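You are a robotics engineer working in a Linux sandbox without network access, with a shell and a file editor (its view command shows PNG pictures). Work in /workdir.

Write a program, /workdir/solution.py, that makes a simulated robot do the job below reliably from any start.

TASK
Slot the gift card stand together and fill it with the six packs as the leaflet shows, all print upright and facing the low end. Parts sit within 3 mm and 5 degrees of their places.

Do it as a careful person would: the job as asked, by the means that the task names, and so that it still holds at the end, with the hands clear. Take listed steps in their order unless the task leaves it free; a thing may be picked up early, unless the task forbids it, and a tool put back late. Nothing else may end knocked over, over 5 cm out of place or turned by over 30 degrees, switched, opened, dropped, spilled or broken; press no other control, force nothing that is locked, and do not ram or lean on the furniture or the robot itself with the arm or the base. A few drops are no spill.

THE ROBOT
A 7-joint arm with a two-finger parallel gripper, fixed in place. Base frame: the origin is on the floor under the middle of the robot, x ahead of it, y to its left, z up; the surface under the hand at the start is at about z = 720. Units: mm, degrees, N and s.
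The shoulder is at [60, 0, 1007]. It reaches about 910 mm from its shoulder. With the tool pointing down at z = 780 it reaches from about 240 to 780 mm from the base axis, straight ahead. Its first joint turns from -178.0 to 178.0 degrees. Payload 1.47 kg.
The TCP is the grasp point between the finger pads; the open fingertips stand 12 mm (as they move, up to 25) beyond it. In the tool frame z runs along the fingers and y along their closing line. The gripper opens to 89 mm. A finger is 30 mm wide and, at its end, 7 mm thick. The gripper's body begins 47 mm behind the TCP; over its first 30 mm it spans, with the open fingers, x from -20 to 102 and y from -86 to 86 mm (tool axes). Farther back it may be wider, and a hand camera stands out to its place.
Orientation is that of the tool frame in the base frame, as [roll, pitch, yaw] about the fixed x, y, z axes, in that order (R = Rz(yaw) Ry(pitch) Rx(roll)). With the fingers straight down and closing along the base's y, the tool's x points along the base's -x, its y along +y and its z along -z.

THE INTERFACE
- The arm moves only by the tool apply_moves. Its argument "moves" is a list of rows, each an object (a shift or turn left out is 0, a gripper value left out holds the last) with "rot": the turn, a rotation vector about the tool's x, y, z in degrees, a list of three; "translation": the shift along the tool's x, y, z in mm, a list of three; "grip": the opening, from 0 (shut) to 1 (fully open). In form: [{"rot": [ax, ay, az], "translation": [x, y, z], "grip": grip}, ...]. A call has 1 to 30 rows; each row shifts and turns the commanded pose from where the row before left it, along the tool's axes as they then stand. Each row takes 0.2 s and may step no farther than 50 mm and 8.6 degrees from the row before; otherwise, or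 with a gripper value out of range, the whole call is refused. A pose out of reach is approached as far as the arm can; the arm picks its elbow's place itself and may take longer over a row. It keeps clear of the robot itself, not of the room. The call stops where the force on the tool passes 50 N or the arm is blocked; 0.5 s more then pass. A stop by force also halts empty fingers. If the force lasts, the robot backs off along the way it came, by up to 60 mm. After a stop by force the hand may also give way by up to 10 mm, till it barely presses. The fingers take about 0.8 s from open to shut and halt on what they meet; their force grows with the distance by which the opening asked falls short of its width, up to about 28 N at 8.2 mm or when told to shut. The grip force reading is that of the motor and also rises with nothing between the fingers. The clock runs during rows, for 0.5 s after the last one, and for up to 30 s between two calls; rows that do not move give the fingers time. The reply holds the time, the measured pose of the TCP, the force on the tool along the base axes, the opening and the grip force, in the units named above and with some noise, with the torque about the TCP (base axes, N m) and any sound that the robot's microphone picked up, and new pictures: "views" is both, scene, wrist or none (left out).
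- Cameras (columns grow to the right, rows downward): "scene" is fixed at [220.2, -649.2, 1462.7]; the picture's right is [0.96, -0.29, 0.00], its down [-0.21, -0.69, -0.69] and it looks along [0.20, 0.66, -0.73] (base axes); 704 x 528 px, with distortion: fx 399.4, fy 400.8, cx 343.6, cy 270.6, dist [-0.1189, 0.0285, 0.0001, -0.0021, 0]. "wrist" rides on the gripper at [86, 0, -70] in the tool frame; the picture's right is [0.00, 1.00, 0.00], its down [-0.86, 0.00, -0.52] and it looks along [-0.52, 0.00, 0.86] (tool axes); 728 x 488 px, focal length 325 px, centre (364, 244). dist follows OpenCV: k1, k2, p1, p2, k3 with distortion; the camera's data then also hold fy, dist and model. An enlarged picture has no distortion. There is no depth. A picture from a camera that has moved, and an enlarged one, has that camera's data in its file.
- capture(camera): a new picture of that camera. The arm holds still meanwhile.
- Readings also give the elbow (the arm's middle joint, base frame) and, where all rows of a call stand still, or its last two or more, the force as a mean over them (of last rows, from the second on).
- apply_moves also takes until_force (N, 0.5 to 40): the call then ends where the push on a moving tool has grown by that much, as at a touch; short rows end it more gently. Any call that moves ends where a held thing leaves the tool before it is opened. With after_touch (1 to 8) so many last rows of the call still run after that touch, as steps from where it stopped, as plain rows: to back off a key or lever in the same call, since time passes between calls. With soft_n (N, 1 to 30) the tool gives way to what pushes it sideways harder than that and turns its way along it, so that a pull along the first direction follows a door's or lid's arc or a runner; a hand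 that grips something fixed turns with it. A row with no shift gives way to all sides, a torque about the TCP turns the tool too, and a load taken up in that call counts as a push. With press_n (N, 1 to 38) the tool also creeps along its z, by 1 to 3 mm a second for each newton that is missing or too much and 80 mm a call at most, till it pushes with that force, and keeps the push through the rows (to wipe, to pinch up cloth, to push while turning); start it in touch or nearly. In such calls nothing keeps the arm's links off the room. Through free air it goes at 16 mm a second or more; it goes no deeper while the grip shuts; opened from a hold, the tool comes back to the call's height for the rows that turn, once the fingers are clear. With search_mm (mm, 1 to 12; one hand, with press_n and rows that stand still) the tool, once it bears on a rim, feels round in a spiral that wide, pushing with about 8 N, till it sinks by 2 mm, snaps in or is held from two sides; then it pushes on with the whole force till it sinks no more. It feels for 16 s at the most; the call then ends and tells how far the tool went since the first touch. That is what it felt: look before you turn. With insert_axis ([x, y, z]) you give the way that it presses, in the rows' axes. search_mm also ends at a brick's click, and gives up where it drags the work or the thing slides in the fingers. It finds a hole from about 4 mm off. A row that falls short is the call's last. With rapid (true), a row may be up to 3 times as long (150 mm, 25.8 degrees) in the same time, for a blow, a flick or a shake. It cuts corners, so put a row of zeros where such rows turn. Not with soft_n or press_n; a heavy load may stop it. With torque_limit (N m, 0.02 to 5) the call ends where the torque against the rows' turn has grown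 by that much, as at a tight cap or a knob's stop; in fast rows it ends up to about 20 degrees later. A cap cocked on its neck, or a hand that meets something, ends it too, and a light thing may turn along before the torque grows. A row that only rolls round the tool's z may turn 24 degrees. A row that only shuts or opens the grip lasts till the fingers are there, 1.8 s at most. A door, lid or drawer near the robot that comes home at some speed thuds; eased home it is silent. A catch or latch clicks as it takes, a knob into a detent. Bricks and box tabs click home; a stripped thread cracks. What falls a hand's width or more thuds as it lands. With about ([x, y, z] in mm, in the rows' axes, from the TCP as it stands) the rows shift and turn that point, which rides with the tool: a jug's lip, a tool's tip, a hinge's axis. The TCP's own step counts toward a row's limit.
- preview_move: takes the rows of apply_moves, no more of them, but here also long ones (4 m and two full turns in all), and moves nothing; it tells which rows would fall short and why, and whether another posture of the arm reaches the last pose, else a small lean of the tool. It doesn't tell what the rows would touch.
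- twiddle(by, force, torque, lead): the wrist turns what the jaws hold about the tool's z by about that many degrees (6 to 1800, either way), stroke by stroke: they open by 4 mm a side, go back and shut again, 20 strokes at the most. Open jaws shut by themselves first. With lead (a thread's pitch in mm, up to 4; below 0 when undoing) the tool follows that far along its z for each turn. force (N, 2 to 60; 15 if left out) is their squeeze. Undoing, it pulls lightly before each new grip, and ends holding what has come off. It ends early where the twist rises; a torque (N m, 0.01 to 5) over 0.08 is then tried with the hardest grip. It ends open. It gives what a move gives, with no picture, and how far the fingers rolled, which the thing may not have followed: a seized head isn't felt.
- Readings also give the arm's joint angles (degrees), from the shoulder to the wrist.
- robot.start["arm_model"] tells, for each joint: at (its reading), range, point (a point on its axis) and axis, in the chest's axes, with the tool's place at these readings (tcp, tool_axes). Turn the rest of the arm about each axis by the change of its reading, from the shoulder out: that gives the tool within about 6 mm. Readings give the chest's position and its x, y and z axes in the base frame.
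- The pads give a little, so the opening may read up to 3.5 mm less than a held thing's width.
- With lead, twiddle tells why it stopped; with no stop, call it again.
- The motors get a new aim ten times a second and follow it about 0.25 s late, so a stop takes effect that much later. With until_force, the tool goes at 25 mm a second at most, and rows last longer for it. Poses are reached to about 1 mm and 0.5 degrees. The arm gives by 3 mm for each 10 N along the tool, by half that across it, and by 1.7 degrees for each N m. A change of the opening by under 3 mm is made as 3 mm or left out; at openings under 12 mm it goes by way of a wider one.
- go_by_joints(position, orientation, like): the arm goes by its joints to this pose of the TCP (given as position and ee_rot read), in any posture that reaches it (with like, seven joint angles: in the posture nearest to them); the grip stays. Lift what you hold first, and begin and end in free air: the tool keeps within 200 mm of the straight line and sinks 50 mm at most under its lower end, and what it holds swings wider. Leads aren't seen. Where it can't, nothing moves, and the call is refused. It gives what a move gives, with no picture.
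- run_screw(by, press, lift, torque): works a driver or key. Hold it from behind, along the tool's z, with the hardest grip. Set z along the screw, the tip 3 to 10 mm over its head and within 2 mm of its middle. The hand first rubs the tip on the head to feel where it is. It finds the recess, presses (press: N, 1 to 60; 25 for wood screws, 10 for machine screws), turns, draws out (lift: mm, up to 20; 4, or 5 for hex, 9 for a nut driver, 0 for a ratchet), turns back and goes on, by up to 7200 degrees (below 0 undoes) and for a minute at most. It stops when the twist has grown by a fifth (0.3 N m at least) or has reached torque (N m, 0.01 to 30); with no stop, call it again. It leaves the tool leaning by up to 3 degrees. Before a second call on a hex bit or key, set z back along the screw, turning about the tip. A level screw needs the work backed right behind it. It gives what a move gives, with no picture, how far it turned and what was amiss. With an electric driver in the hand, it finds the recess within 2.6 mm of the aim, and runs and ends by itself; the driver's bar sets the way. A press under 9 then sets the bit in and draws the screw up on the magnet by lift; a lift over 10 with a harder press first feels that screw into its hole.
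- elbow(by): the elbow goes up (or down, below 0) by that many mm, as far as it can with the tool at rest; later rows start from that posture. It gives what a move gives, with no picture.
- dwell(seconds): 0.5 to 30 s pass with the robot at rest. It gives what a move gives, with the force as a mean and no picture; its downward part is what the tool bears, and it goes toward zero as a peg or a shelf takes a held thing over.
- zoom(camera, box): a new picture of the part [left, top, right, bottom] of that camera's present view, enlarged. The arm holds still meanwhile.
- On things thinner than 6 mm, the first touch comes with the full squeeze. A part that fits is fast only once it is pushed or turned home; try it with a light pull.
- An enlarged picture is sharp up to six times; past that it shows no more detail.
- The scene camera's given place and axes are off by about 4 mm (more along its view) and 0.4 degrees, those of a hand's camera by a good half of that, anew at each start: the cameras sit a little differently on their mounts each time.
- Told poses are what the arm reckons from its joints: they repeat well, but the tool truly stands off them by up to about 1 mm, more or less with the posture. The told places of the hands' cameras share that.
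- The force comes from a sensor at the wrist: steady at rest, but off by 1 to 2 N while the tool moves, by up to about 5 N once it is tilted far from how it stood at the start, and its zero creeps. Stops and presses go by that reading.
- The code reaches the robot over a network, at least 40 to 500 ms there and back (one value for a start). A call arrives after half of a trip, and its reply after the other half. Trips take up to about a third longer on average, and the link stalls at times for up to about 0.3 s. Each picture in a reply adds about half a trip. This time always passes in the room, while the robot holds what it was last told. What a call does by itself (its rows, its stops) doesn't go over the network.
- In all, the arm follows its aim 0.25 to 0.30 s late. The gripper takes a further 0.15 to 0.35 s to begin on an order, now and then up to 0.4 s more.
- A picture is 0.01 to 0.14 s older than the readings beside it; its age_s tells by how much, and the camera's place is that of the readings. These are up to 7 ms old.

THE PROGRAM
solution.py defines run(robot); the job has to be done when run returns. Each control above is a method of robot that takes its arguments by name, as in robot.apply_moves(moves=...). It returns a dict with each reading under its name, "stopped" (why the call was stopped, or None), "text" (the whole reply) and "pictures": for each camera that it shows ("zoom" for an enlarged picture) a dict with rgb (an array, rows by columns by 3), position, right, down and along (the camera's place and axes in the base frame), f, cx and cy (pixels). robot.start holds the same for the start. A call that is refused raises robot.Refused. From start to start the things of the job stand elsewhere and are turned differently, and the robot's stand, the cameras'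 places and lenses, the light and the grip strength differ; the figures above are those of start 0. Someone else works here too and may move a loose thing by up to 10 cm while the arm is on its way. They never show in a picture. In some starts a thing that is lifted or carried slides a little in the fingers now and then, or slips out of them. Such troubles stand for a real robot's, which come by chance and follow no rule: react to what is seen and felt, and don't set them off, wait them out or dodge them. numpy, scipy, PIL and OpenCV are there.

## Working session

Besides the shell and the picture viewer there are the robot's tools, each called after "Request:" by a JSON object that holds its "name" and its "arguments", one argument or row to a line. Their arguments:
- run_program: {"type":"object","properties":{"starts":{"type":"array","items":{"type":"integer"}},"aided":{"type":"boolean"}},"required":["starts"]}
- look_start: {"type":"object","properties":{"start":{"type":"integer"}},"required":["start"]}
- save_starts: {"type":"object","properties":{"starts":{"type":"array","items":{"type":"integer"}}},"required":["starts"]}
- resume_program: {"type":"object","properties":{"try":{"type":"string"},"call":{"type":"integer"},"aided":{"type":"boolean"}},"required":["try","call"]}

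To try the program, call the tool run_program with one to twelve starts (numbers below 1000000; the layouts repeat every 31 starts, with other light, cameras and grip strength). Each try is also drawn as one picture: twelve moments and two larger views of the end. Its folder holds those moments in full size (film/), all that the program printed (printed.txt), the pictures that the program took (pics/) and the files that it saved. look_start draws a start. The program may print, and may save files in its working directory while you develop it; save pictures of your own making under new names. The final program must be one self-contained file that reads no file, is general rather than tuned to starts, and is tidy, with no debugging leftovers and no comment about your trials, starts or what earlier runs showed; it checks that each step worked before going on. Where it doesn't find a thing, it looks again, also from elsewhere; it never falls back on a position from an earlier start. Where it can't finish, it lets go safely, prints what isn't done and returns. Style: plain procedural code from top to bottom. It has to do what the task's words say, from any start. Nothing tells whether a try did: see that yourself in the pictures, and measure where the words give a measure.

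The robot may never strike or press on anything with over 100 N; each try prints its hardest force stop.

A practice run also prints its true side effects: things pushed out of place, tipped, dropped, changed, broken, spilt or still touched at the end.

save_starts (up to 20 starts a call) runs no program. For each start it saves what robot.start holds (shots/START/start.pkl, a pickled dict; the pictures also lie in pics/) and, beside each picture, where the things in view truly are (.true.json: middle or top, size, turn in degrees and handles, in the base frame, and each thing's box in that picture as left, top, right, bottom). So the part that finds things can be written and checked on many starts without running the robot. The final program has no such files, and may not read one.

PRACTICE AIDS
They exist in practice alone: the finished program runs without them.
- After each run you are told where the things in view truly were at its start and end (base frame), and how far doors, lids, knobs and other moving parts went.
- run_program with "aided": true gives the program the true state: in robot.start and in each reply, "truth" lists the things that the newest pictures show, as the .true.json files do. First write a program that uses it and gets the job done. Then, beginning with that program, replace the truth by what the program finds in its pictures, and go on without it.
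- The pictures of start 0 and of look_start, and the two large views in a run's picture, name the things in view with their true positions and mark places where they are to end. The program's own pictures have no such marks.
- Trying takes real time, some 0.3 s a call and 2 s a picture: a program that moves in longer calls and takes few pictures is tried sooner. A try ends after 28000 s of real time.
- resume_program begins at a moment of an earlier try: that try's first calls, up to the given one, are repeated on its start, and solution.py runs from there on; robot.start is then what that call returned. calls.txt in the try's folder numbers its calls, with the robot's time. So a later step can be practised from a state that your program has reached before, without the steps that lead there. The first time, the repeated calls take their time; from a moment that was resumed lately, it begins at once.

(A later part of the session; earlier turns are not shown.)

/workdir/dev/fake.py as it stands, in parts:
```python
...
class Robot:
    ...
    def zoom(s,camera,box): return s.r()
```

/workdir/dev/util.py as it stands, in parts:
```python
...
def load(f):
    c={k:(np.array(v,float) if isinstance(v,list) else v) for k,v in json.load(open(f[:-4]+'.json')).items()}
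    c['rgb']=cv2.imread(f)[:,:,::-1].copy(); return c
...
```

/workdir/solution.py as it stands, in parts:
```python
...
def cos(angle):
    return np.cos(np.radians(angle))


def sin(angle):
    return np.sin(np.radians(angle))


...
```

Request:
{"name": "run_program", "arguments": {
  "starts": [136,137,138,139,140,141,142,143,144,145,146,147]
}}

```text
start 136: the program ran to its end; ended at 781 s after 440 calls; force stops 0; side effects: none; picture: runs/041_start136/film.png
truly, at the start (base frame, mm): stepped side panel middle [470.0, -205.0, 789.0], turned -90.0 degrees; stepped side panel middle [470.0, -251.0, 789.0], turned -90.0 degrees; low front panel middle [470.0, -297.0, 747.0], turned -180.0 degrees; divider panel middle [470.0, -343.0, 761.0], turned -180.0 degrees; divider panel middle [470.0, -389.0, 761.0], turned -180.0 degrees; tall header panel middle [470.0, -435.0, 805.0], turned -180.0 degrees; gift card pack middle [589.0, 54.0, 771.0], turned 6.0 degrees; gift card pack middle [715.0, 118.0, 762.0], turned -13.0 degrees; gift card pack middle [407.0, 263.0, 771.0], turned 98.0 degrees; gift card pack middle [482.0, 288.0, 771.0], turned 9.0 degrees; gift card pack middle [395.0, 59.0, 771.0], turned 73.0 degrees; gift card pack middle [635.0, 199.0, 771.0], turned 135.0 degrees
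truly, at the end (base frame, mm): stepped side panel middle [510.0, 0.0, 797.0], turned -90.0 degrees; stepped side panel middle [511.0, -148.0, 797.0], turned -90.0 degrees; low front panel middle [471.0, -74.0, 763.0], turned -90.0 degrees; divider panel middle [497.0, -74.0, 777.0], turned -90.0 degrees; divider panel middle [522.0, -74.0, 805.0], turned -90.0 degrees; tall header panel middle [549.0, -74.0, 877.0], turned -90.0 degrees; gift card pack middle [484.0, -35.0, 787.0], turned -90.0 degrees; gift card pack middle [484.0, -114.0, 787.0], turned -90.0 degrees; gift card pack middle [510.0, -35.0, 815.0], turned -90.0 degrees; gift card pack middle [511.0, -115.0, 815.0], turned -90.0 degrees; gift card pack middle [536.0, -35.0, 843.0], turned -90.0 degrees; gift card pack middle [537.0, -115.0, 843.0], turned -90.0 degrees; stepped stand base middle [510.0, -75.0, 771.0], turned -90.0 degrees; card stand kit board middle [510.0, -75.0, 732.0], turned -90.0 degrees
The stand is built and filled.

start 137: the program ran to its end; ended at 929 s after 525 calls; force stops 0; side effects: none; picture: runs/041_start137/film.png
truly, at the start (base frame, mm): stepped side panel middle [470.0, -255.0, 789.0], turned -90.0 degrees; stepped side panel middle [470.0, -301.0, 789.0], turned -90.0 degrees; low front panel middle [470.0, -347.0, 747.0], turned 180.0 degrees; divider panel middle [470.0, -393.0, 761.0], turned 180.0 degrees; divider panel middle [470.0, -439.0, 761.0], turned 180.0 degrees; tall header panel middle [470.0, -485.0, 805.0], turned 180.0 degrees; gift card pack middle [714.0, 85.0, 762.0], turned -107.0 degrees; gift card pack middle [615.0, -145.0, 771.0], turned -137.0 degrees; gift card pack middle [453.0, 24.0, 771.0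], turned -2.0 degrees; gift card pack middle [676.0, 258.0, 762.0], turned 123.0 degrees; gift card pack middle [374.0, 176.0, 771.0], turned -177.0 degrees; gift card pack middle [706.0, -20.0, 762.0], turned -95.0 degrees; stepped stand base middle [510.0, -125.0, 771.0], turned -90.0 degrees; card stand kit board middle [510.0, -125.0, 732.0], turned -90.0 degrees
truly, at the end (base frame, mm): stepped side panel middle [509.0, -52.0, 797.0], turned -90.0 degrees; stepped side panel middle [509.0, -199.0, 797.0], turned -90.0 degrees; low front panel middle [470.0, -126.0, 763.0], turned -90.0 degrees; divider panel middle [497.0, -125.0, 777.0], turned -90.0 degrees; divider panel middle [523.0, -125.0, 805.0], turned -90.0 degrees; tall header panel middle [548.0, -126.0, 877.0], turned -90.0 degrees; gift card pack middle [483.0, -86.0, 787.0], turned -90.0 degrees; gift card pack middle [484.0, -166.0, 787.0], turned -90.0 degrees; gift card pack middle [509.0, -85.0, 815.0], turned -90.0 degrees; gift card pack middle [509.0, -166.0, 815.0], turned -90.0 degrees; gift card pack middle [536.0, -85.0, 843.0], turned -90.0 degrees; gift card pack middle [536.0, -165.0, 843.0], turned -90.0 degrees; stepped stand base middle [510.0, -125.0, 771.0], turned -90.0 degrees; card stand kit board middle [510.0, -125.0, 732.0], turned -90.0 degrees
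truly, parts that move: embossing roller carrier plate slides from 0 (shut) to 250 (open) mm: 0 at the start, 0 to 0 on the way, 0 at the end
The stand is built and filled.

start 138: the program ran to its end; ended at 771 s after 444 calls; force stops 0; side effects: none; picture: runs/041_start138/film.png
truly, at the start (base frame, mm): stepped side panel middle [583.0, 152.0, 789.0], turned -45.0 degrees; stepped side panel middle [616.0, 119.0, 789.0], turned -45.0 degrees; low front panel middle [648.0, 87.0, 747.0], turned -135.0 degrees; divider panel middle [681.0, 54.0, 761.0], turned -135.0 degrees; divider panel middle [713.0, 22.0, 761.0], turned -135.0 degrees; tall header panel middle [746.0, -11.0, 805.0], turned -135.0 degrees; gift card pack middle [492.0, 568.0, 762.0], turned -166.0 degrees; gift card pack middle [510.0, 463.0, 771.0], turned -72.0 degrees; gift card pack middle [300.0, 297.0, 771.0], turned -1.0 degrees; gift card pack middle [413.0, 448.0, 771.0], turned -144.0 degrees; gift card pack middle [409.0, 196.0, 771.0], turned -152.0 degrees; gift card pack middle [432.0, 649.0, 729.0], turned -35.0 degrees; stepped stand base middle [520.0, 272.0, 771.0], turned -45.0 degrees; card stand kit board middle [520.0, 272.0, 732.0], turned -45.0 degrees
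truly, at the end (base frame, mm): stepped side panel middle [467.0, 324.0, 797.0], turned -44.0 degrees; stepped side panel middle [572.0, 219.0, 797.0], turned -44.0 degrees; low front panel middle [492.0, 243.0, 763.0], turned -45.0 degrees; divider panel middle [510.0, 263.0, 777.0], turned -45.0 degrees; divider panel middle [528.0, 281.0, 805.0], turned 135.0 degrees; tall header panel middle [547.0, 300.0, 877.0], turned -45.0 degrees; gift card pack middle [473.0, 282.0, 787.0], turned -45.0 degrees; gift card pack middle [530.0, 226.0, 787.0], turned -45.0 degrees; gift card pack middle [491.0, 300.0, 815.0], turned -45.0 degrees; gift card pack middle [548.0, 243.0, 815.0], turned -45.0 degrees; gift card pack middle [510.0, 319.0, 843.0], turned -45.0 degrees; gift card pack middle [566.0, 261.0, 843.0], turned -45.0 degrees; stepped stand base middle [520.0, 272.0, 771.0], turned -45.0 degrees; card stand kit board middle [520.0, 272.0, 732.0], turned -45.0 degrees
The stand is built and filled.

start 139: the program ran to its end; ended at 890 s after 462 calls; force stops 0; side effects: none; picture: runs/041_start139/film.png
truly, at the start (base frame, mm): stepped side panel middle [470.0, -305.0, 789.0], turned -90.0 degrees; stepped side panel middle [470.0, -351.0, 789.0], turned -90.0 degrees; low front panel middle [470.0, -397.0, 747.0], turned -180.0 degrees; divider panel middle [470.0, -443.0, 761.0], turned 180.0 degrees; divider panel middle [470.0, -489.0, 761.0], turned 180.0 degrees; tall header panel middle [470.0, -535.0, 805.0], turned 180.0 degrees; gift card pack middle [636.0, -100.0, 771.0], turned 65.0 degrees; gift card pack middle [658.0, -159.0, 771.0], turned 177.0 degrees; gift card pack middle [459.0, 109.0, 771.0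], turned 7.0 degrees; gift card pack middle [708.0, 50.0, 729.0], turned -144.0 degrees; gift card pack middle [419.0, -178.0, 771.0], turned -102.0 degrees; gift card pack middle [535.0, 191.0, 771.0], turned -18.0 degrees
truly, at the end (base frame, mm): stepped side panel middle [509.0, -100.0, 797.0], turned -90.0 degrees; stepped side panel middle [509.0, -248.0, 797.0], turned -90.0 degrees; low front panel middle [470.0, -174.0, 763.0], turned -90.0 degrees; divider panel middle [496.0, -174.0, 777.0], turned -90.0 degrees; divider panel middle [522.0, -174.0, 805.0], turned 90.0 degrees; tall header panel middle [548.0, -174.0, 877.0], turned -90.0 degrees; gift card pack middle [484.0, -135.0, 787.0], turned -90.0 degrees; gift card pack middle [484.0, -215.0, 787.0], turned -90.0 degrees; gift card pack middle [511.0, -135.0, 815.0], turned -90.0 degrees; gift card pack middle [509.0, -215.0, 815.0], turned -90.0 degrees; gift card pack middle [535.0, -135.0, 843.0], turned -90.0 degrees; gift card pack middle [536.0, -214.0, 843.0], turned -90.0 degrees; stepped stand base middle [510.0, -175.0, 771.0], turned -90.0 degrees; card stand kit board middle [510.0, -175.0, 732.0], turned -90.0 degrees
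The stand is built and filled.

start 140: the program ran to its end; ended at 912 s after 476 calls; force stops 0; side effects: none; picture: runs/041_start140/film.png
truly, at the start (base frame, mm): stepped side panel middle [470.0, -205.0, 789.0], turned -90.0 degrees; stepped side panel middle [470.0, -251.0, 789.0], turned -90.0 degrees; low front panel middle [470.0, -297.0, 747.0], turned -180.0 degrees; divider panel middle [470.0, -343.0, 761.0], turned -180.0 degrees; divider panel middle [470.0, -389.0, 761.0], turned -180.0 degrees; tall header panel middle [470.0, -435.0, 805.0], turned -180.0 degrees; gift card pack middle [547.0, 115.0, 771.0], turned -4.0 degrees; gift card pack middle [634.0, 83.0, 771.0], turned 118.0 degrees; gift card pack middle [463.0, 320.0, 762.0], turned 4.0 degrees; gift card pack middle [710.0, 168.0, 729.0], turned 44.0 degrees; gift card pack middle [418.0, 202.0, 771.0], turned -174.0 degrees; gift card pack middle [656.0, -93.0, 771.0], turned -101.0 degrees; stepped stand base middle [510.0, -75.0, 771.0], turned -90.0 degrees; card stand kit board middle [510.0, -75.0, 732.0], turned -90.0 degrees
truly, at the end (base frame, mm): stepped side panel middle [510.0, -1.0, 797.0], turned -90.0 degrees; stepped side panel middle [510.0, -149.0, 797.0], turned -90.0 degrees; low front panel middle [471.0, -75.0, 763.0], turned -90.0 degrees; divider panel middle [497.0, -75.0, 777.0], turned -90.0 degrees; divider panel middle [523.0, -75.0, 805.0], turned -90.0 degrees; tall header panel middle [549.0, -75.0, 877.0], turned -90.0 degrees; gift card pack middle [482.0, -35.0, 787.0], turned -90.0 degrees; gift card pack middle [483.0, -115.0, 787.0], turned -89.0 degrees; gift card pack middle [510.0, -35.0, 815.0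], turned -90.0 degrees; gift card pack middle [510.0, -115.0, 815.0], turned -90.0 degrees; gift card pack middle [536.0, -36.0, 843.0], turned -90.0 degrees; gift card pack middle [535.0, -115.0, 843.0], turned -90.0 degrees; stepped stand base middle [510.0, -75.0, 771.0], turned -90.0 degrees; card stand kit board middle [510.0, -75.0, 732.0], turned -90.0 degrees
The stand is built and filled.

start 141: the program ran to its end; ended at 916 s after 532 calls; force stops 0; side effects: none; picture: runs/041_start141/film.png
truly, at the start (base frame, mm): stepped side panel middle [513.0, 223.0, 789.0], turned -45.0 degrees; stepped side panel middle [545.0, 190.0, 789.0], turned -45.0 degrees; low front panel middle [578.0, 158.0, 747.0], turned -135.0 degrees; divider panel middle [610.0, 125.0, 761.0], turned -135.0 degrees; divider panel middle [643.0, 93.0, 761.0], turned -135.0 degrees; tall header panel middle [675.0, 60.0, 805.0], turned -135.0 degrees; gift card pack middle [413.0, 614.0, 762.0], turned 145.0 degrees; gift card pack middle [555.0, 467.0, 762.0], turned 132.0 degrees; gift card pack middle [143.0, 626.0, 733.0], turned 166.0 degrees; gift card pack middle [205.0, 656.0, 767.0], turned 126.0 degrees; gift card pack middle [182.0, 494.0, 771.0], turned -12.0 degrees; gift card pack middle [404.0, 503.0, 771.0], turned 153.0 degrees; stepped stand base middle [449.0, 343.0, 771.0], turned -45.0 degrees; card stand kit board middle [449.0, 343.0, 732.0], turned -45.0 degrees
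truly, at the end (base frame, mm): stepped side panel middle [397.0, 395.0, 797.0], turned -44.0 degrees; stepped side panel middle [501.0, 290.0, 797.0], turned -45.0 degrees; low front panel middle [422.0, 315.0, 763.0], turned -45.0 degrees; divider panel middle [440.0, 334.0, 777.0], turned -45.0 degrees; divider panel middle [458.0, 352.0, 805.0], turned -45.0 degrees; tall header panel middle [476.0, 370.0, 877.0], turned -45.0 degrees; gift card pack middle [402.0, 353.0, 787.0], turned -45.0 degrees; gift card pack middle [459.0, 296.0, 787.0], turned -45.0 degrees; gift card pack middle [421.0, 370.0, 815.0], turned -45.0 degrees; gift card pack middle [476.0, 314.0, 815.0], turned -45.0 degrees; gift card pack middle [440.0, 389.0, 843.0], turned -45.0 degrees; gift card pack middle [495.0, 332.0, 843.0], turned -45.0 degrees; stepped stand base middle [449.0, 343.0, 771.0], turned -45.0 degrees; card stand kit board middle [449.0, 343.0, 732.0], turned -45.0 degrees
truly, parts that move: embossing roller carrier plate slides from 0 (shut) to 250 (open) mm: 0 at the start, 0 to 0 on the way, 0 at the end
The stand is built and filled.

start 142: the program ran to its end; ended at 1682 s after 811 calls; force stops 0; side effects: none; picture: runs/041_start142/film.png
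truly, at the start (base frame, mm): stepped side panel middle [513.0, 223.0, 789.0], turned -45.0 degrees; stepped side panel middle [545.0, 190.0, 789.0], turned -45.0 degrees; low front panel middle [578.0, 158.0, 747.0], turned -135.0 degrees; divider panel middle [610.0, 125.0, 761.0], turned -135.0 degrees; divider panel middle [643.0, 92.0, 761.0], turned -135.0 degrees; tall header panel middle [675.0, 60.0, 805.0], turned -135.0 degrees; gift card pack middle [429.0, 518.0, 771.0], turned 64.0 degrees; gift card pack middle [353.0, 481.0, 771.0], turned -126.0 degrees; gift card pack middle [269.0, 386.0, 771.0], turned -57.0 degrees; gift card pack middle [231.0, 725.0, 729.0], turned 84.0 degrees; gift card pack middle [335.0, 266.0, 771.0], turned 37.0 degrees; gift card pack middle [412.0, 674.0, 729.0], turned -64.0 degrees; stepped stand base middle [449.0, 343.0, 771.0], turned -45.0 degrees; card stand kit board middle [449.0, 343.0, 732.0], turned -45.0 degrees
truly, at the end (base frame, mm): stepped side panel middle [396.0, 395.0, 797.0], turned -45.0 degrees; stepped side panel middle [501.0, 290.0, 797.0], turned -45.0 degrees; low front panel middle [420.0, 315.0, 763.0], turned -45.0 degrees; divider panel middle [439.0, 334.0, 777.0], turned -45.0 degrees; divider panel middle [457.0, 352.0, 805.0], turned -45.0 degrees; tall header panel middle [476.0, 369.0, 877.0], turned -45.0 degrees; gift card pack middle [401.0, 353.0, 787.0], turned -45.0 degrees; gift card pack middle [459.0, 296.0, 787.0], turned -45.0 degrees; gift card pack middle [420.0, 371.0, 815.0], turned -45.0 degrees; gift card pack middle [477.0, 314.0, 815.0], turned -45.0 degrees; gift card pack middle [439.0, 390.0, 843.0], turned -45.0 degrees; gift card pack middle [495.0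, 332.0, 843.0], turned -46.0 degrees; stepped stand base middle [449.0, 343.0, 771.0], turned -45.0 degrees; card stand kit board middle [449.0, 343.0, 732.0], turned -45.0 degrees
truly, parts that move: embossing roller carrier plate slides from 0 (shut) to 250 (open) mm: 0 at the start, 0 to 0 on the way, 0 at the end
The stand is built and filled.

start 143: the program ran to its end; ended at 827 s after 471 calls; force stops 0; side effects: none; picture: runs/041_start143/film.png
truly, at the start (base frame, mm): stepped side panel middle [470.0, -305.0, 789.0], turned -90.0 degrees; stepped side panel middle [470.0, -351.0, 789.0], turned -90.0 degrees; low front panel middle [470.0, -397.0, 747.0], turned -180.0 degrees; divider panel middle [470.0, -443.0, 761.0], turned -180.0 degrees; divider panel middle [470.0, -489.0, 761.0], turned -180.0 degrees; tall header panel middle [470.0, -535.0, 805.0], turned -180.0 degrees; gift card pack middle [568.0, 117.0, 771.0], turned -64.0 degrees; gift card pack middle [654.0, 48.0, 771.0], turned -175.0 degrees; gift card pack middle [414.0, 2.0, 771.0], turned 50.0 degrees; gift card pack middle [649.0, -44.0, 771.0], turned -151.0 degrees; gift card pack middle [386.0, 157.0, 771.0], turned -102.0 degrees; gift card pack middle [570.0, 40.0, 771.0], turned 77.0 degrees; stepped stand base middle [510.0, -175.0, 771.0], turned -90.0 degrees; card stand kit board middle [510.0, -175.0, 732.0], turned -90.0 degrees
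truly, at the end (base frame, mm): stepped side panel middle [510.0, -100.0, 797.0], turned -90.0 degrees; stepped side panel middle [510.0, -248.0, 797.0], turned -90.0 degrees; low front panel middle [471.0, -174.0, 763.0], turned -90.0 degrees; divider panel middle [497.0, -174.0, 777.0], turned 90.0 degrees; divider panel middle [523.0, -174.0, 805.0], turned 90.0 degrees; tall header panel middle [549.0, -175.0, 877.0], turned -90.0 degrees; gift card pack middle [484.0, -134.0, 787.0], turned -90.0 degrees; gift card pack middle [484.0, -215.0, 787.0], turned -90.0 degrees; gift card pack middle [510.0, -135.0, 815.0], turned -90.0 degrees; gift card pack middle [510.0, -214.0, 815.0], turned -90.0 degrees; gift card pack middle [535.0, -134.0, 843.0], turned -90.0 degrees; gift card pack middle [535.0, -215.0, 843.0], turned -90.0 degrees; stepped stand base middle [510.0, -175.0, 771.0], turned -90.0 degrees; card stand kit board middle [510.0, -175.0, 732.0], turned -90.0 degrees
The stand is built and filled.

start 144: the program ran to its end; ended at 837 s after 451 calls; force stops 0; side effects: none; picture: runs/041_start144/film.png
truly, at the start (base frame, mm): stepped side panel middle [470.0, -305.0, 789.0], turned -90.0 degrees; stepped side panel middle [470.0, -351.0, 789.0], turned -90.0 degrees; low front panel middle [470.0, -397.0, 747.0], turned -180.0 degrees; divider panel middle [470.0, -443.0, 761.0], turned -180.0 degrees; divider panel middle [470.0, -489.0, 761.0], turned -180.0 degrees; tall header panel middle [470.0, -535.0, 805.0], turned -180.0 degrees; gift card pack middle [642.0, 27.0, 771.0], turned -158.0 degrees; gift card pack middle [704.0, 141.0, 729.0], turned -26.0 degrees; gift card pack middle [387.0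, 48.0, 771.0], turned -174.0 degrees; gift card pack middle [624.0, -93.0, 771.0], turned 95.0 degrees; gift card pack middle [388.0, -87.0, 771.0], turned -112.0 degrees; gift card pack middle [647.0, 183.0, 771.0], turned -27.0 degrees; stepped stand base middle [510.0, -175.0, 771.0], turned -90.0 degrees; card stand kit board middle [510.0, -175.0, 732.0], turned -90.0 degrees
truly, at the end (base frame, mm): stepped side panel middle [510.0, -101.0, 797.0], turned -90.0 degrees; stepped side panel middle [509.0, -249.0, 797.0], turned -90.0 degrees; low front panel middle [470.0, -176.0, 763.0], turned -90.0 degrees; divider panel middle [497.0, -175.0, 777.0], turned 90.0 degrees; divider panel middle [523.0, -175.0, 805.0], turned 90.0 degrees; tall header panel middle [549.0, -175.0, 877.0], turned -90.0 degrees; gift card pack middle [483.0, -135.0, 787.0], turned -91.0 degrees; gift card pack middle [484.0, -216.0, 787.0], turned -90.0 degrees; gift card pack middle [510.0, -134.0, 815.0], turned -90.0 degrees; gift card pack middle [510.0, -216.0, 815.0], turned -90.0 degrees; gift card pack middle [536.0, -135.0, 843.0], turned -90.0 degrees; gift card pack middle [536.0, -215.0, 843.0], turned -90.0 degrees; stepped stand base middle [510.0, -175.0, 771.0], turned -90.0 degrees; card stand kit board middle [510.0, -175.0, 732.0], turned -90.0 degrees
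The stand is built and filled.

start 145: the program ran to its end; ended at 839 s after 478 calls; force stops 0; side effects: none; picture: runs/041_start145/film.png
truly, at the start (base frame, mm): stepped side panel middle [548.0, 187.0, 789.0], turned -45.0 degrees; stepped side panel middle [581.0, 155.0, 789.0], turned -45.0 degrees; low front panel middle [613.0, 122.0, 747.0], turned -135.0 degrees; divider panel middle [646.0, 90.0, 761.0], turned -135.0 degrees; divider panel middle [678.0, 57.0, 761.0], turned -135.0 degrees; tall header panel middle [711.0, 25.0, 805.0], turned -135.0 degrees; gift card pack middle [324.0, 577.0, 771.0], turned -112.0 degrees; gift card pack middle [407.0, 464.0, 771.0], turned 31.0 degrees; gift card pack middle [134.0, 567.0, 729.0], turned 53.0 degrees; gift card pack middle [455.0, 539.0, 771.0], turned -79.0 degrees; gift card pack middle [307.0, 294.0, 771.0], turned -110.0 degrees; gift card pack middle [500.0, 472.0, 771.0], turned -82.0 degrees; stepped stand base middle [484.0, 308.0, 771.0], turned -45.0 degrees; card stand kit board middle [484.0, 308.0, 732.0], turned -45.0 degrees
truly, at the end (base frame, mm): stepped side panel middle [433.0, 359.0, 797.0], turned -45.0 degrees; stepped side panel middle [538.0, 255.0, 797.0], turned -45.0 degrees; low front panel middle [458.0, 279.0, 763.0], turned -45.0 degrees; divider panel middle [476.0, 297.0, 777.0], turned -45.0 degrees; divider panel middle [495.0, 316.0, 805.0], turned -45.0 degrees; tall header panel middle [513.0, 335.0, 877.0], turned -45.0 degrees; gift card pack middle [437.0, 317.0, 787.0], turned -45.0 degrees; gift card pack middle [495.0, 260.0, 787.0], turned -45.0 degrees; gift card pack middle [456.0, 335.0, 815.0], turned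 -45.0 degrees; gift card pack middle [512.0, 279.0, 815.0], turned -45.0 degrees; gift card pack middle [475.0, 354.0, 843.0], turned -45.0 degrees; gift card pack middle [531.0, 297.0, 843.0], turned -45.0 degrees; stepped stand base middle [485.0, 307.0, 771.0], turned -45.0 degrees; card stand kit board middle [484.0, 308.0, 732.0], turned -45.0 degrees
truly, parts that move: embossing roller carrier plate slides from 0 (shut) to 250 (open) mm: 0 at the start, 0 to 0 on the way, 0 at the end
The stand is built and filled.

start 146: the program ran to its end; ended at 1009 s after 536 calls; force stops 0; side effects: none; picture: runs/041_start146/film.png
truly, at the start (base frame, mm): stepped side panel middle [470.0, -305.0, 789.0], turned -90.0 degrees; stepped side panel middle [470.0, -351.0, 789.0], turned -90.0 degrees; low front panel middle [470.0, -397.0, 747.0], turned 180.0 degrees; divider panel middle [470.0, -443.0, 761.0], turned 180.0 degrees; divider panel middle [470.0, -489.0, 761.0], turned 180.0 degrees; tall header panel middle [470.0, -535.0, 805.0], turned 180.0 degrees; gift card pack middle [660.0, 243.0, 734.0], turned 135.0 degrees; gift card pack middle [653.0, -88.0, 771.0], turned 56.0 degrees; gift card pack middle [427.0, -35.0, 771.0], turned -19.0 degrees; gift card pack middle [683.0, 154.0, 762.0], turned 113.0 degrees; gift card pack middle [402.0, -121.0, 771.0], turned 24.0 degrees; gift card pack middle [490.0, 101.0, 771.0], turned -164.0 degrees; stepped stand base middle [510.0, -175.0, 771.0], turned -90.0 degrees; card stand kit board middle [510.0, -175.0, 732.0], turned -90.0 degrees
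truly, at the end (base frame, mm): stepped side panel middle [509.0, -101.0, 797.0], turned -90.0 degrees; stepped side panel middle [510.0, -249.0, 797.0], turned -90.0 degrees; low front panel middle [470.0, -174.0, 763.0], turned -90.0 degrees; divider panel middle [496.0, -175.0, 777.0], turned -90.0 degrees; divider panel middle [522.0, -175.0, 805.0], turned 90.0 degrees; tall header panel middle [548.0, -175.0, 877.0], turned -90.0 degrees; gift card pack middle [483.0, -135.0, 787.0], turned -90.0 degrees; gift card pack middle [483.0, -215.0, 787.0], turned -90.0 degrees; gift card pack middle [510.0, -135.0, 815.0], turned -90.0 degrees; gift card pack middle [509.0, -214.0, 815.0], turned -90.0 degrees; gift card pack middle [536.0, -135.0, 843.0], turned -91.0 degrees; gift card pack middle [535.0, -215.0, 843.0], turned -90.0 degrees; stepped stand base middle [510.0, -175.0, 771.0], turned -90.0 degrees; card stand kit board middle [510.0, -175.0, 732.0], turned -90.0 degrees
truly, parts that move: embossing roller carrier plate slides from 0 (shut) to 250 (open) mm: 0 at the start, 0 to 0 on the way, 0 at the end
The stand is built and filled.

start 147: the program ran to its end; ended at 807 s after 438 calls; force stops 0; side effects: none; picture: runs/041_start147/film.png
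truly, at the start (base frame, mm): stepped side panel middle [583.0, 223.0, 789.0], turned -45.0 degrees; stepped side panel middle [616.0, 190.0, 789.0], turned -45.0 degrees; low front panel middle [648.0, 158.0, 747.0], turned -135.0 degrees; divider panel middle [681.0, 125.0, 761.0], turned -135.0 degrees; divider panel middle [713.0, 92.0, 761.0], turned -135.0 degrees; tall header panel middle [746.0, 60.0, 805.0], turned -135.0 degrees; gift card pack middle [477.0, 546.0, 771.0], turned 84.0 degrees; gift card pack middle [400.0, 426.0, 771.0], turned -169.0 degrees; gift card pack middle [298.0, 417.0, 771.0], turned -30.0 degrees; gift card pack middle [551.0, 464.0, 771.0], turned 119.0 degrees; gift card pack middle [337.0, 346.0, 771.0], turned -161.0 degrees; gift card pack middle [377.0, 602.0, 771.0], turned -171.0 degrees
truly, at the end (base frame, mm): stepped side panel middle [468.0, 394.0, 797.0], turned -45.0 degrees; stepped side panel middle [572.0, 290.0, 797.0], turned -45.0 degrees; low front panel middle [492.0, 314.0, 763.0], turned -45.0 degrees; divider panel middle [511.0, 333.0, 777.0], turned -45.0 degrees; divider panel middle [529.0, 350.0, 805.0], turned 135.0 degrees; tall header panel middle [547.0, 370.0, 877.0], turned -45.0 degrees; gift card pack middle [474.0, 352.0, 787.0], turned -45.0 degrees; gift card pack middle [529.0, 296.0, 787.0], turned -45.0 degrees; gift card pack middle [491.0, 371.0, 815.0], turned -45.0 degrees; gift card pack middle [548.0, 314.0, 815.0], turned -45.0 degrees; gift card pack middle [509.0, 389.0, 843.0], turned -45.0 degrees; gift card pack middle [566.0, 332.0, 843.0], turned -45.0 degrees; stepped stand base middle [520.0, 343.0, 771.0], turned -45.0 degrees; card stand kit board middle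 [520.0, 343.0, 732.0], turned -45.0 degrees
The stand is built and filled.
```

```bash
cd /workdir; cmp solution.py dev/solution_041.py && echo "solution.py = the version run in 041"; ls runs/041_start142; head -5 runs/041_start142/calls.txt | cut -c1-220; python3 - <<'EOF'
import numpy as np
# true end positions from the run's reply: base, yaw, then sides, front, dividers, header, six packs
E={
136:((510,-75),-90,[(510,0,797),(511,-148,797),(471,-74,763),(497,-74,777),(522,-74,805),(549,-74,877),(484,-35,787),(484,-114,787),(510,-35,815),(511,-115,815),(536,-35,843),(537,-115,843)]),
137:((510,-125),-90,[(509,-52,797),(509,-199,797),(470,-126,763),(497,-125,777),(523,-125,805),(548,-126,877),(483,-86,787),(484,-166,787),(509,-85,815),(509,-166,815),(536,-85,843),(536,-165,843)]),
138:((520,272),-45,[(467,324,797),(572,219,797),(492,243,763),(510,263,777),(528,281,805),(547,300,877),(473,282,787),(530,226,787),(491,300,815),(548,243,815),(510,319,843),(566,261,843)]),
139:((510,-175),-90,[(509,-100,797),(509,-248,797),(470,-174,763),(496,-174,777),(522,-174,805),(548,-174,877),(484,-135,787),(484,-215,787),(511,-135,815),(509,-215,815),(535,-135,843),(536,-214,843)]),
140:((510,-75),-90,[(510,-1,797),(510,-149,797),(471,-75,763),(497,-75,777),(523,-75,805),(549,-75,877),(482,-35,787),(483,-115,787),(510,-35,815),(510,-115,815),(536,-36,843),(535,-115,843)]),
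141:((449,343),-45,[(397,395,797),(501,290,797),(422,315,763),(440,334,777),(458,352,805),(476,370,877),(402,353,787),(459,296,787),(421,370,815),(476,314,815),(440,389,843),(495,332,843)]),
142:((449,343),-45,[(396,395,797),(501,290,797),(420,315,763),(439,334,777),(457,352,805),(476,369,877),(401,353,787),(459,296,787),(420,371,815),(477,314,815),(439,390,843),(495,332,843)]),
143:((510,-175),-90,[(510,-100,797),(510,-248,797),(471,-174,763),(497,-174,777),(523,-174,805),(549,-175,877),(484,-134,787),(484,-215,787),(510,-135,815),(510,-214,815),(535,-134,843),(535,-215,843)]),
144:((510,-175),-90,[(510,-101,797),(509,-249,797),(470,-176,763),(497,-175,777),(523,-175,805),(549,-175,877),(483,-135,787),(484,-216,787),(510,-134,815),(510,-216,815),(536,-135,843),(536,-215,843)]),
145:((485,307),-45,[(433,359,797),(538,255,797),(458,279,763),(476,297,777),(495,316,805),(513,335,877),(437,317,787),(495,260,787),(456,335,815),(512,279,815),(475,354,843),(531,297,843)]),
146:((510,-175),-90,[(509,-101,797),(510,-249,797),(470,-174,763),(496,-175,777),(522,-175,805),(548,-175,877),(483,-135,787),(483,-215,787),(510,-135,815),(509,-214,815),(536,-135,843),(535,-215,843)]),
147:((520,343),-45,[(468,394,797),(572,290,797),(492,314,763),(511,333,777),(529,350,805),(547,370,877),(474,352,787),(529,296,787),(491,371,815),(548,314,815),(509,389,843),(566,332,843)])}
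L=np.array([(-74,0,797),(74,0,797),(0,-39,763),(0,-13,777),(0,13,805),(0,39,877),(-40,-26,787),(40,-26,787),(-40,0,815),(40,0,815),(-40,26,843),(40,26,843)],float)
for s,(b,yaw,P) in E.items():
    c,n=np.cos(np.radians(yaw)),np.sin(np.radians(yaw))
    G=L@np.array([[c,-n,0],[n,c,0],[0,0,1]]).T+(*b,0)
    print(s,'worst miss %.1f mm'%np.linalg.norm(np.array(P)-G,axis=1).max())
EOF
for d in runs/041_start*; do echo $d thud:$(grep -ci thud $d/calls.txt) left:$(grep -ciE "left the tool|leaves the tool|slipped" $d/calls.txt); done
```

```text
solution.py = the version run in 041
calls.txt
film
film.png
pics
printed.txt
solution.py
1 1.1 s apply_moves
2 3.9 s go_by_joints
3 4.3 s zoom
4 7.3 s go_by_joints
5 7.7 s zoom
136 worst miss 1.4 mm
137 worst miss 1.4 mm
138 worst miss 1.5 mm
139 worst miss 1.4 mm
140 worst miss 2.0 mm
141 worst miss 1.5 mm
142 worst miss 1.7 mm
143 worst miss 1.4 mm
144 worst miss 1.4 mm
145 worst miss 1.3 mm
146 worst miss 1.4 mm
147 worst miss 2.2 mm
runs/041_start136 thud:0 left:0
runs/041_start137 thud:0 left:0
runs/041_start138 thud:0 left:0
runs/041_start139 thud:0 left:0
runs/041_start140 thud:0 left:0
runs/041_start141 thud:0 left:0
runs/041_start142 thud:0 left:0
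runs/041_start143 thud:0 left:0
runs/041_start144 thud:0 left:0
runs/041_start145 thud:0 left:0
runs/041_start146 thud:0 left:0
runs/041_start147 thud:0 left:0
```

View /workdir/runs/041_start142/film.png

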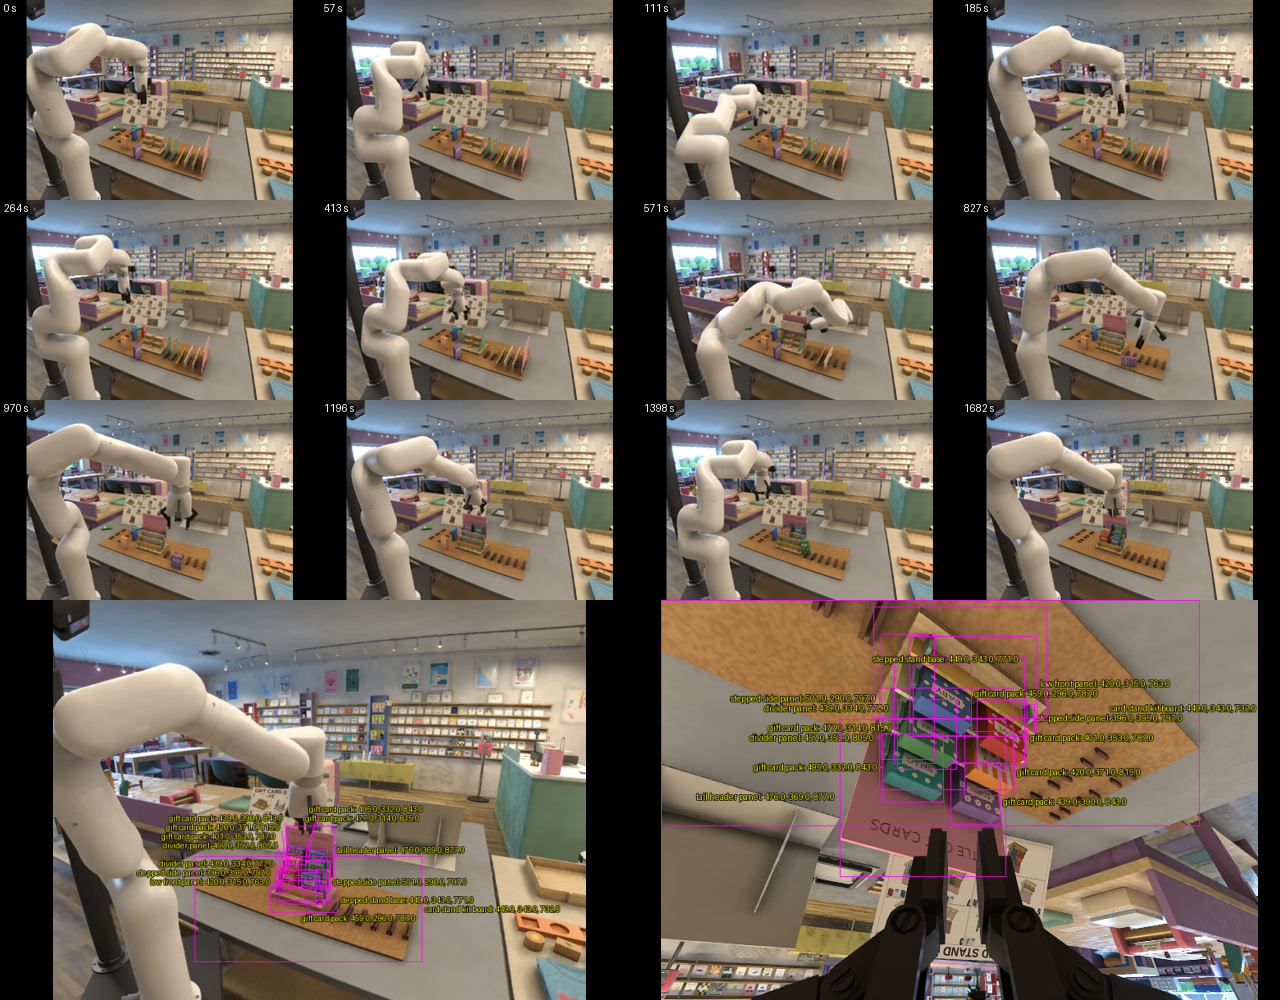

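```bash
cd /workdir; cat dev/mont.py; ls runs/041_start142/pics | head -4; ls runs/041_start142/pics | tail -4; python3 - <<'EOF'
import glob,json,numpy as np,cv2
tiles=[]
for s in range(136,148):
    f=sorted(glob.glob(f'runs/041_start{s}/pics/*zoom*.png')+glob.glob(f'runs/041_start{s}/pics/*zoom*.jpg'))[-1]
    im=cv2.imread(f); j=json.load(open(f.rsplit('.',1)[0]+'.json'))
    ang=np.degrees(np.arctan2(j['right'][2],-j['down'][2]))
    h,w=im.shape[:2]; M=cv2.getRotationMatrix2D((w/2,h/2),ang,500/max(h,w)*1.25); M[:,2]+=(250-w/2,220-h/2)
    t=cv2.warpAffine(im,M,(500,440),flags=cv2.INTER_AREA); cv2.putText(t,str(s),(5,22),0,0.8,(0,255,255),2); tiles.append(t)
cv2.imwrite('dev/end041.png',np.vstack([np.hstack(tiles[k:k+4]) for k in (0,4,8)]))
T={int(l.split()[0]):float(l.split()[1]) for l in open('runs/041_start142/calls.txt') if l[0].isdigit()}
fs=sorted(glob.glob('runs/041_start142/pics/*zoom*.png')+glob.glob('runs/041_start142/pics/*zoom*.jpg')); print(len(fs), fs[:2])
EOF
```

```text
import sys,cv2,numpy as np,glob,os
run=sys.argv[1]; ims=[]
zs=[int(l.split()[0]) for l in open(f'/workdir/runs/{run}/calls.txt') if 'zoom' in l]
fs=sorted(glob.glob(f'/workdir/runs/{run}/pics/*zoom.png'),key=lambda f:int(os.path.basename(f).split('_')[0]))
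for n in sys.argv[2:]:
    im=cv2.imread(fs[zs.index(int(n))])[::-1,::-1].copy()
    im=cv2.resize(im,(728,488)); cv2.putText(im,n,(5,20),0,0.7,(0,255,255),2); ims.append(im)
while len(ims)%2: ims.append(ims[0]*0)
cv2.imwrite('/workdir/dev/a.png',np.vstack([np.hstack(ims[k:k+2]) for k in range(0,len(ims),2)]))
000_scene.json
000_scene.png
000_wrist.json
000_wrist.png
870_zoom.json
870_zoom.png
872_zoom.json
872_zoom.png
197 ['runs/041_start142/pics/003_zoom.png', 'runs/041_start142/pics/006_zoom.png']
```

View /workdir/dev/end041.png

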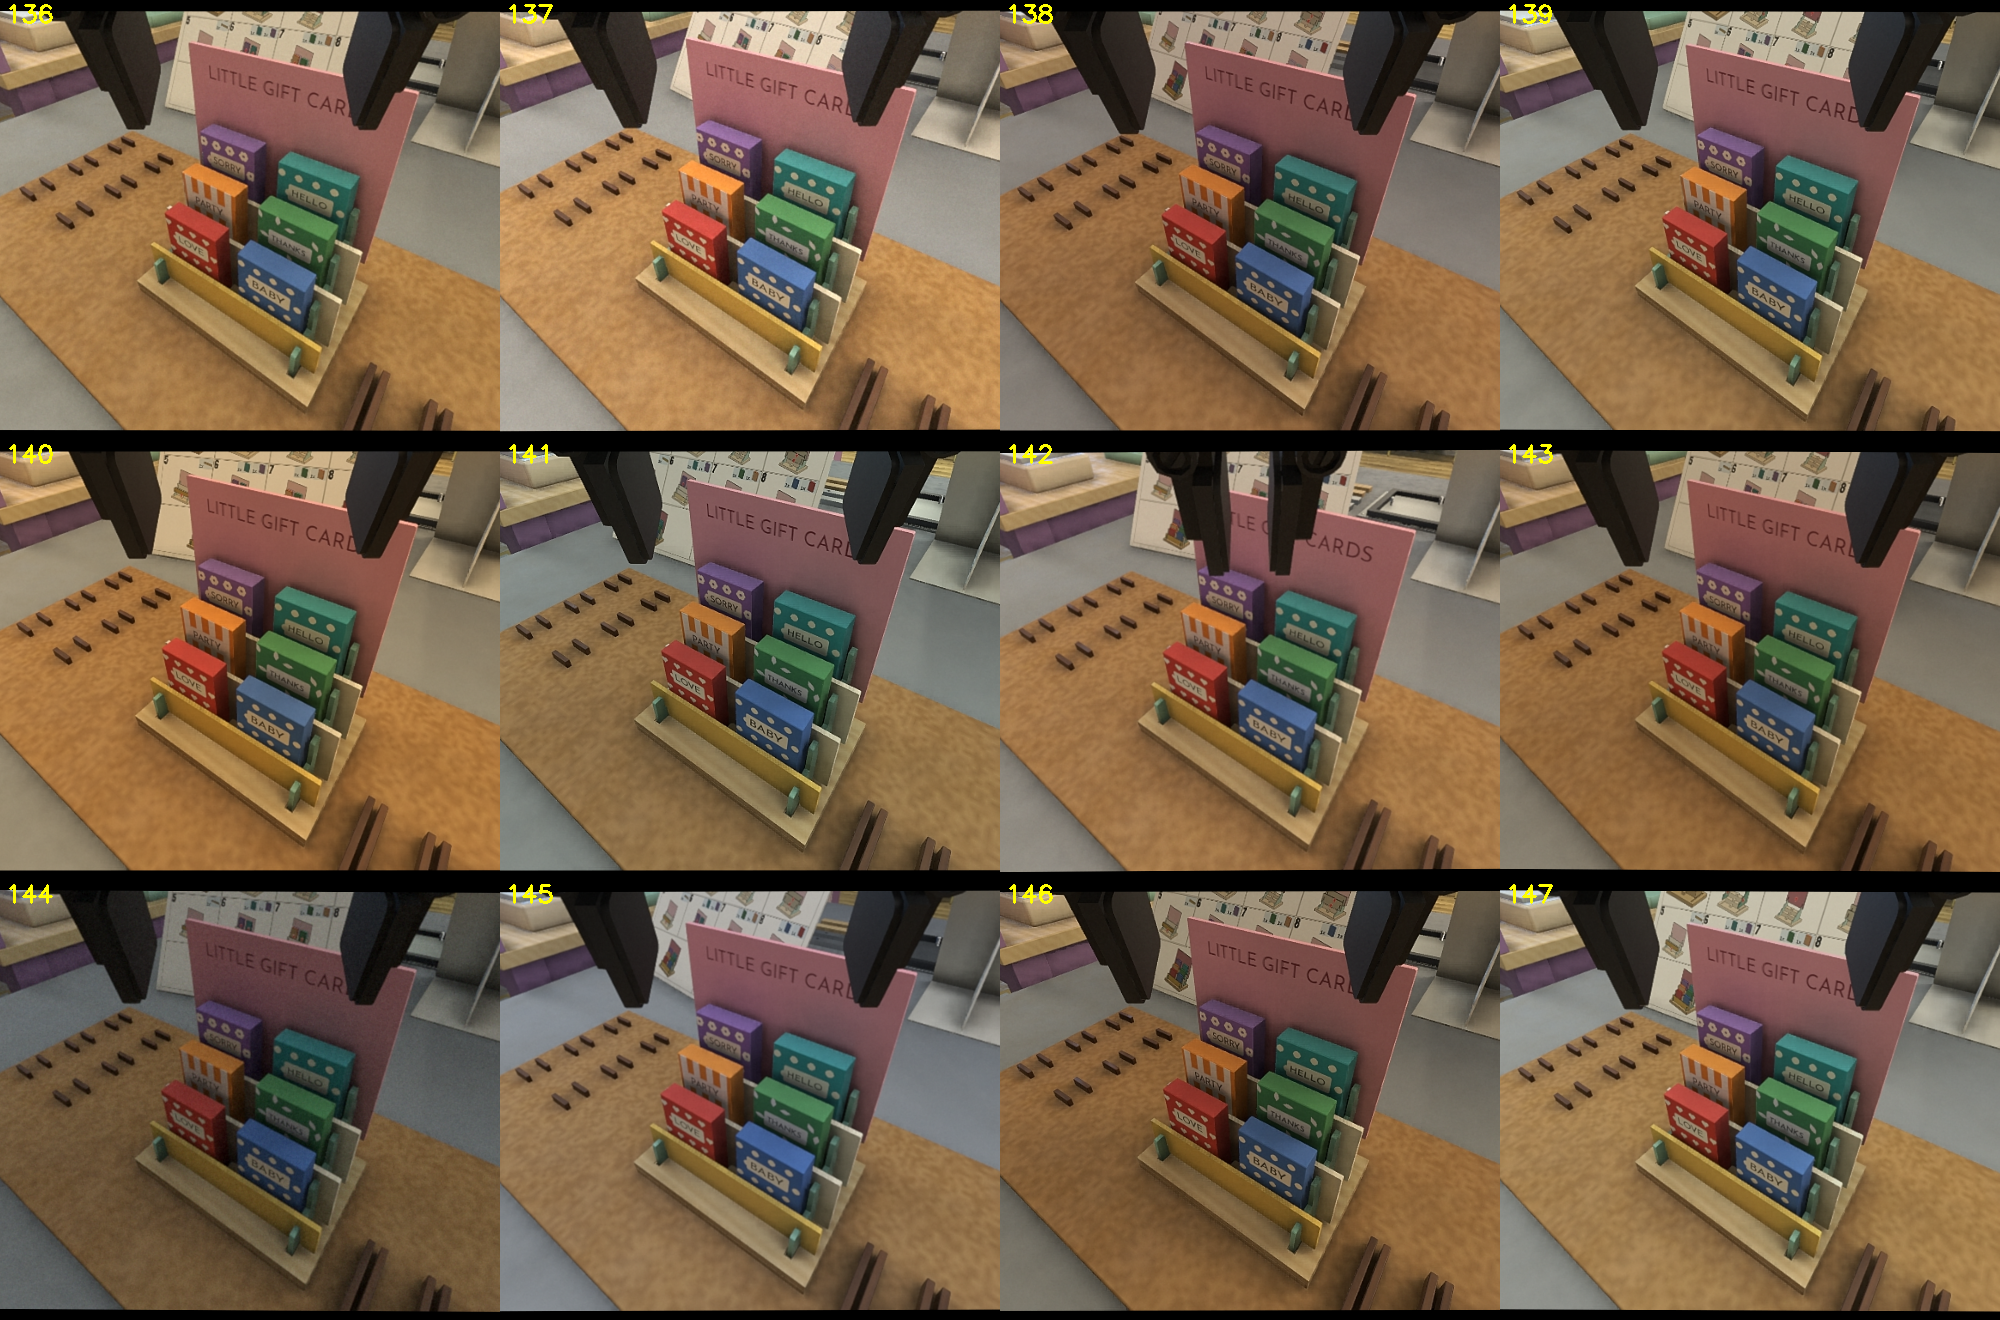

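```bash
cd /workdir; cat > dev/sheet.py <<'EOF'
import sys,glob,os,cv2,numpy as np
run,t0,t1,out=sys.argv[1],float(sys.argv[2]),float(sys.argv[3]),sys.argv[4]
zs=[(int(l.split()[0]),float(l.split()[1])) for l in open(f'runs/{run}/calls.txt') if 'zoom' in l]
fs=sorted(glob.glob(f'runs/{run}/pics/*zoom.png'),key=lambda f:int(os.path.basename(f).split('_')[0]))
ims=[]
for (n,t),f in zip(zs,fs):
    if t0<=t<=t1:
        im=cv2.resize(cv2.imread(f)[::-1,::-1].copy(),(200,134),interpolation=cv2.INTER_AREA); cv2.putText(im,f'{n} {t:.0f}s',(2,12),0,0.42,(0,255,255),1); ims.append(im)
while len(ims)%10: ims.append(ims[0]*0)
cv2.imwrite(out,np.vstack([np.hstack(ims[k:k+10]) for k in range(0,len(ims),10)])); print(len(ims))
EOF
python3 dev/sheet.py 041_start142 700 1700 dev/a.png
# long runs of looking without any handling mark a search for a lost part
python3 - <<'EOF'
for s in range(136,148):
    L=[l.split() for l in open(f'/workdir/runs/041_start{s}/calls.txt') if l[0].isdigit()]
    runs=[];cur=[];am=0
    for n,t,_,name in (l[:4] for l in L):
        if name=='apply_moves':
            am+=1
            if am>=4:
                if len(cur)>=5: runs.append((cur[0],cur[-1],len(cur)))
                cur=[]
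        elif name=='zoom':
            if am or not cur: cur.append(float(t))
            elif L[int(n)-2][3]=='go_by_joints': cur.append(float(t))
            am=0
    print(s,runs)
EOF
```

```text
90
136 [(3.7, 87.6, 14)]
137 [(3.9, 84.8, 14), (665.0, 716.5, 10)]
138 [(3.5, 80.5, 14)]
139 [(7.7, 92.4, 14)]
140 [(8.8, 97.8, 14)]
141 [(3.7, 80.4, 14), (671.1, 699.5, 5)]
142 [(4.3, 99.2, 14), (125.8, 193.1, 10), (222.7, 283.0, 10), (753.4, 807.2, 10), (837.1, 893.9, 10), (959.4, 1014.1, 10), (1033.6, 1075.0, 5), (1376.2, 1429.6, 10)]
143 [(8.7, 91.8, 14)]
144 [(8.4, 93.6, 14)]
145 [(3.9, 81.4, 14)]
146 [(8.1, 87.5, 14), (648.1, 700.9, 10)]
147 [(8.2, 86.3, 14)]
```

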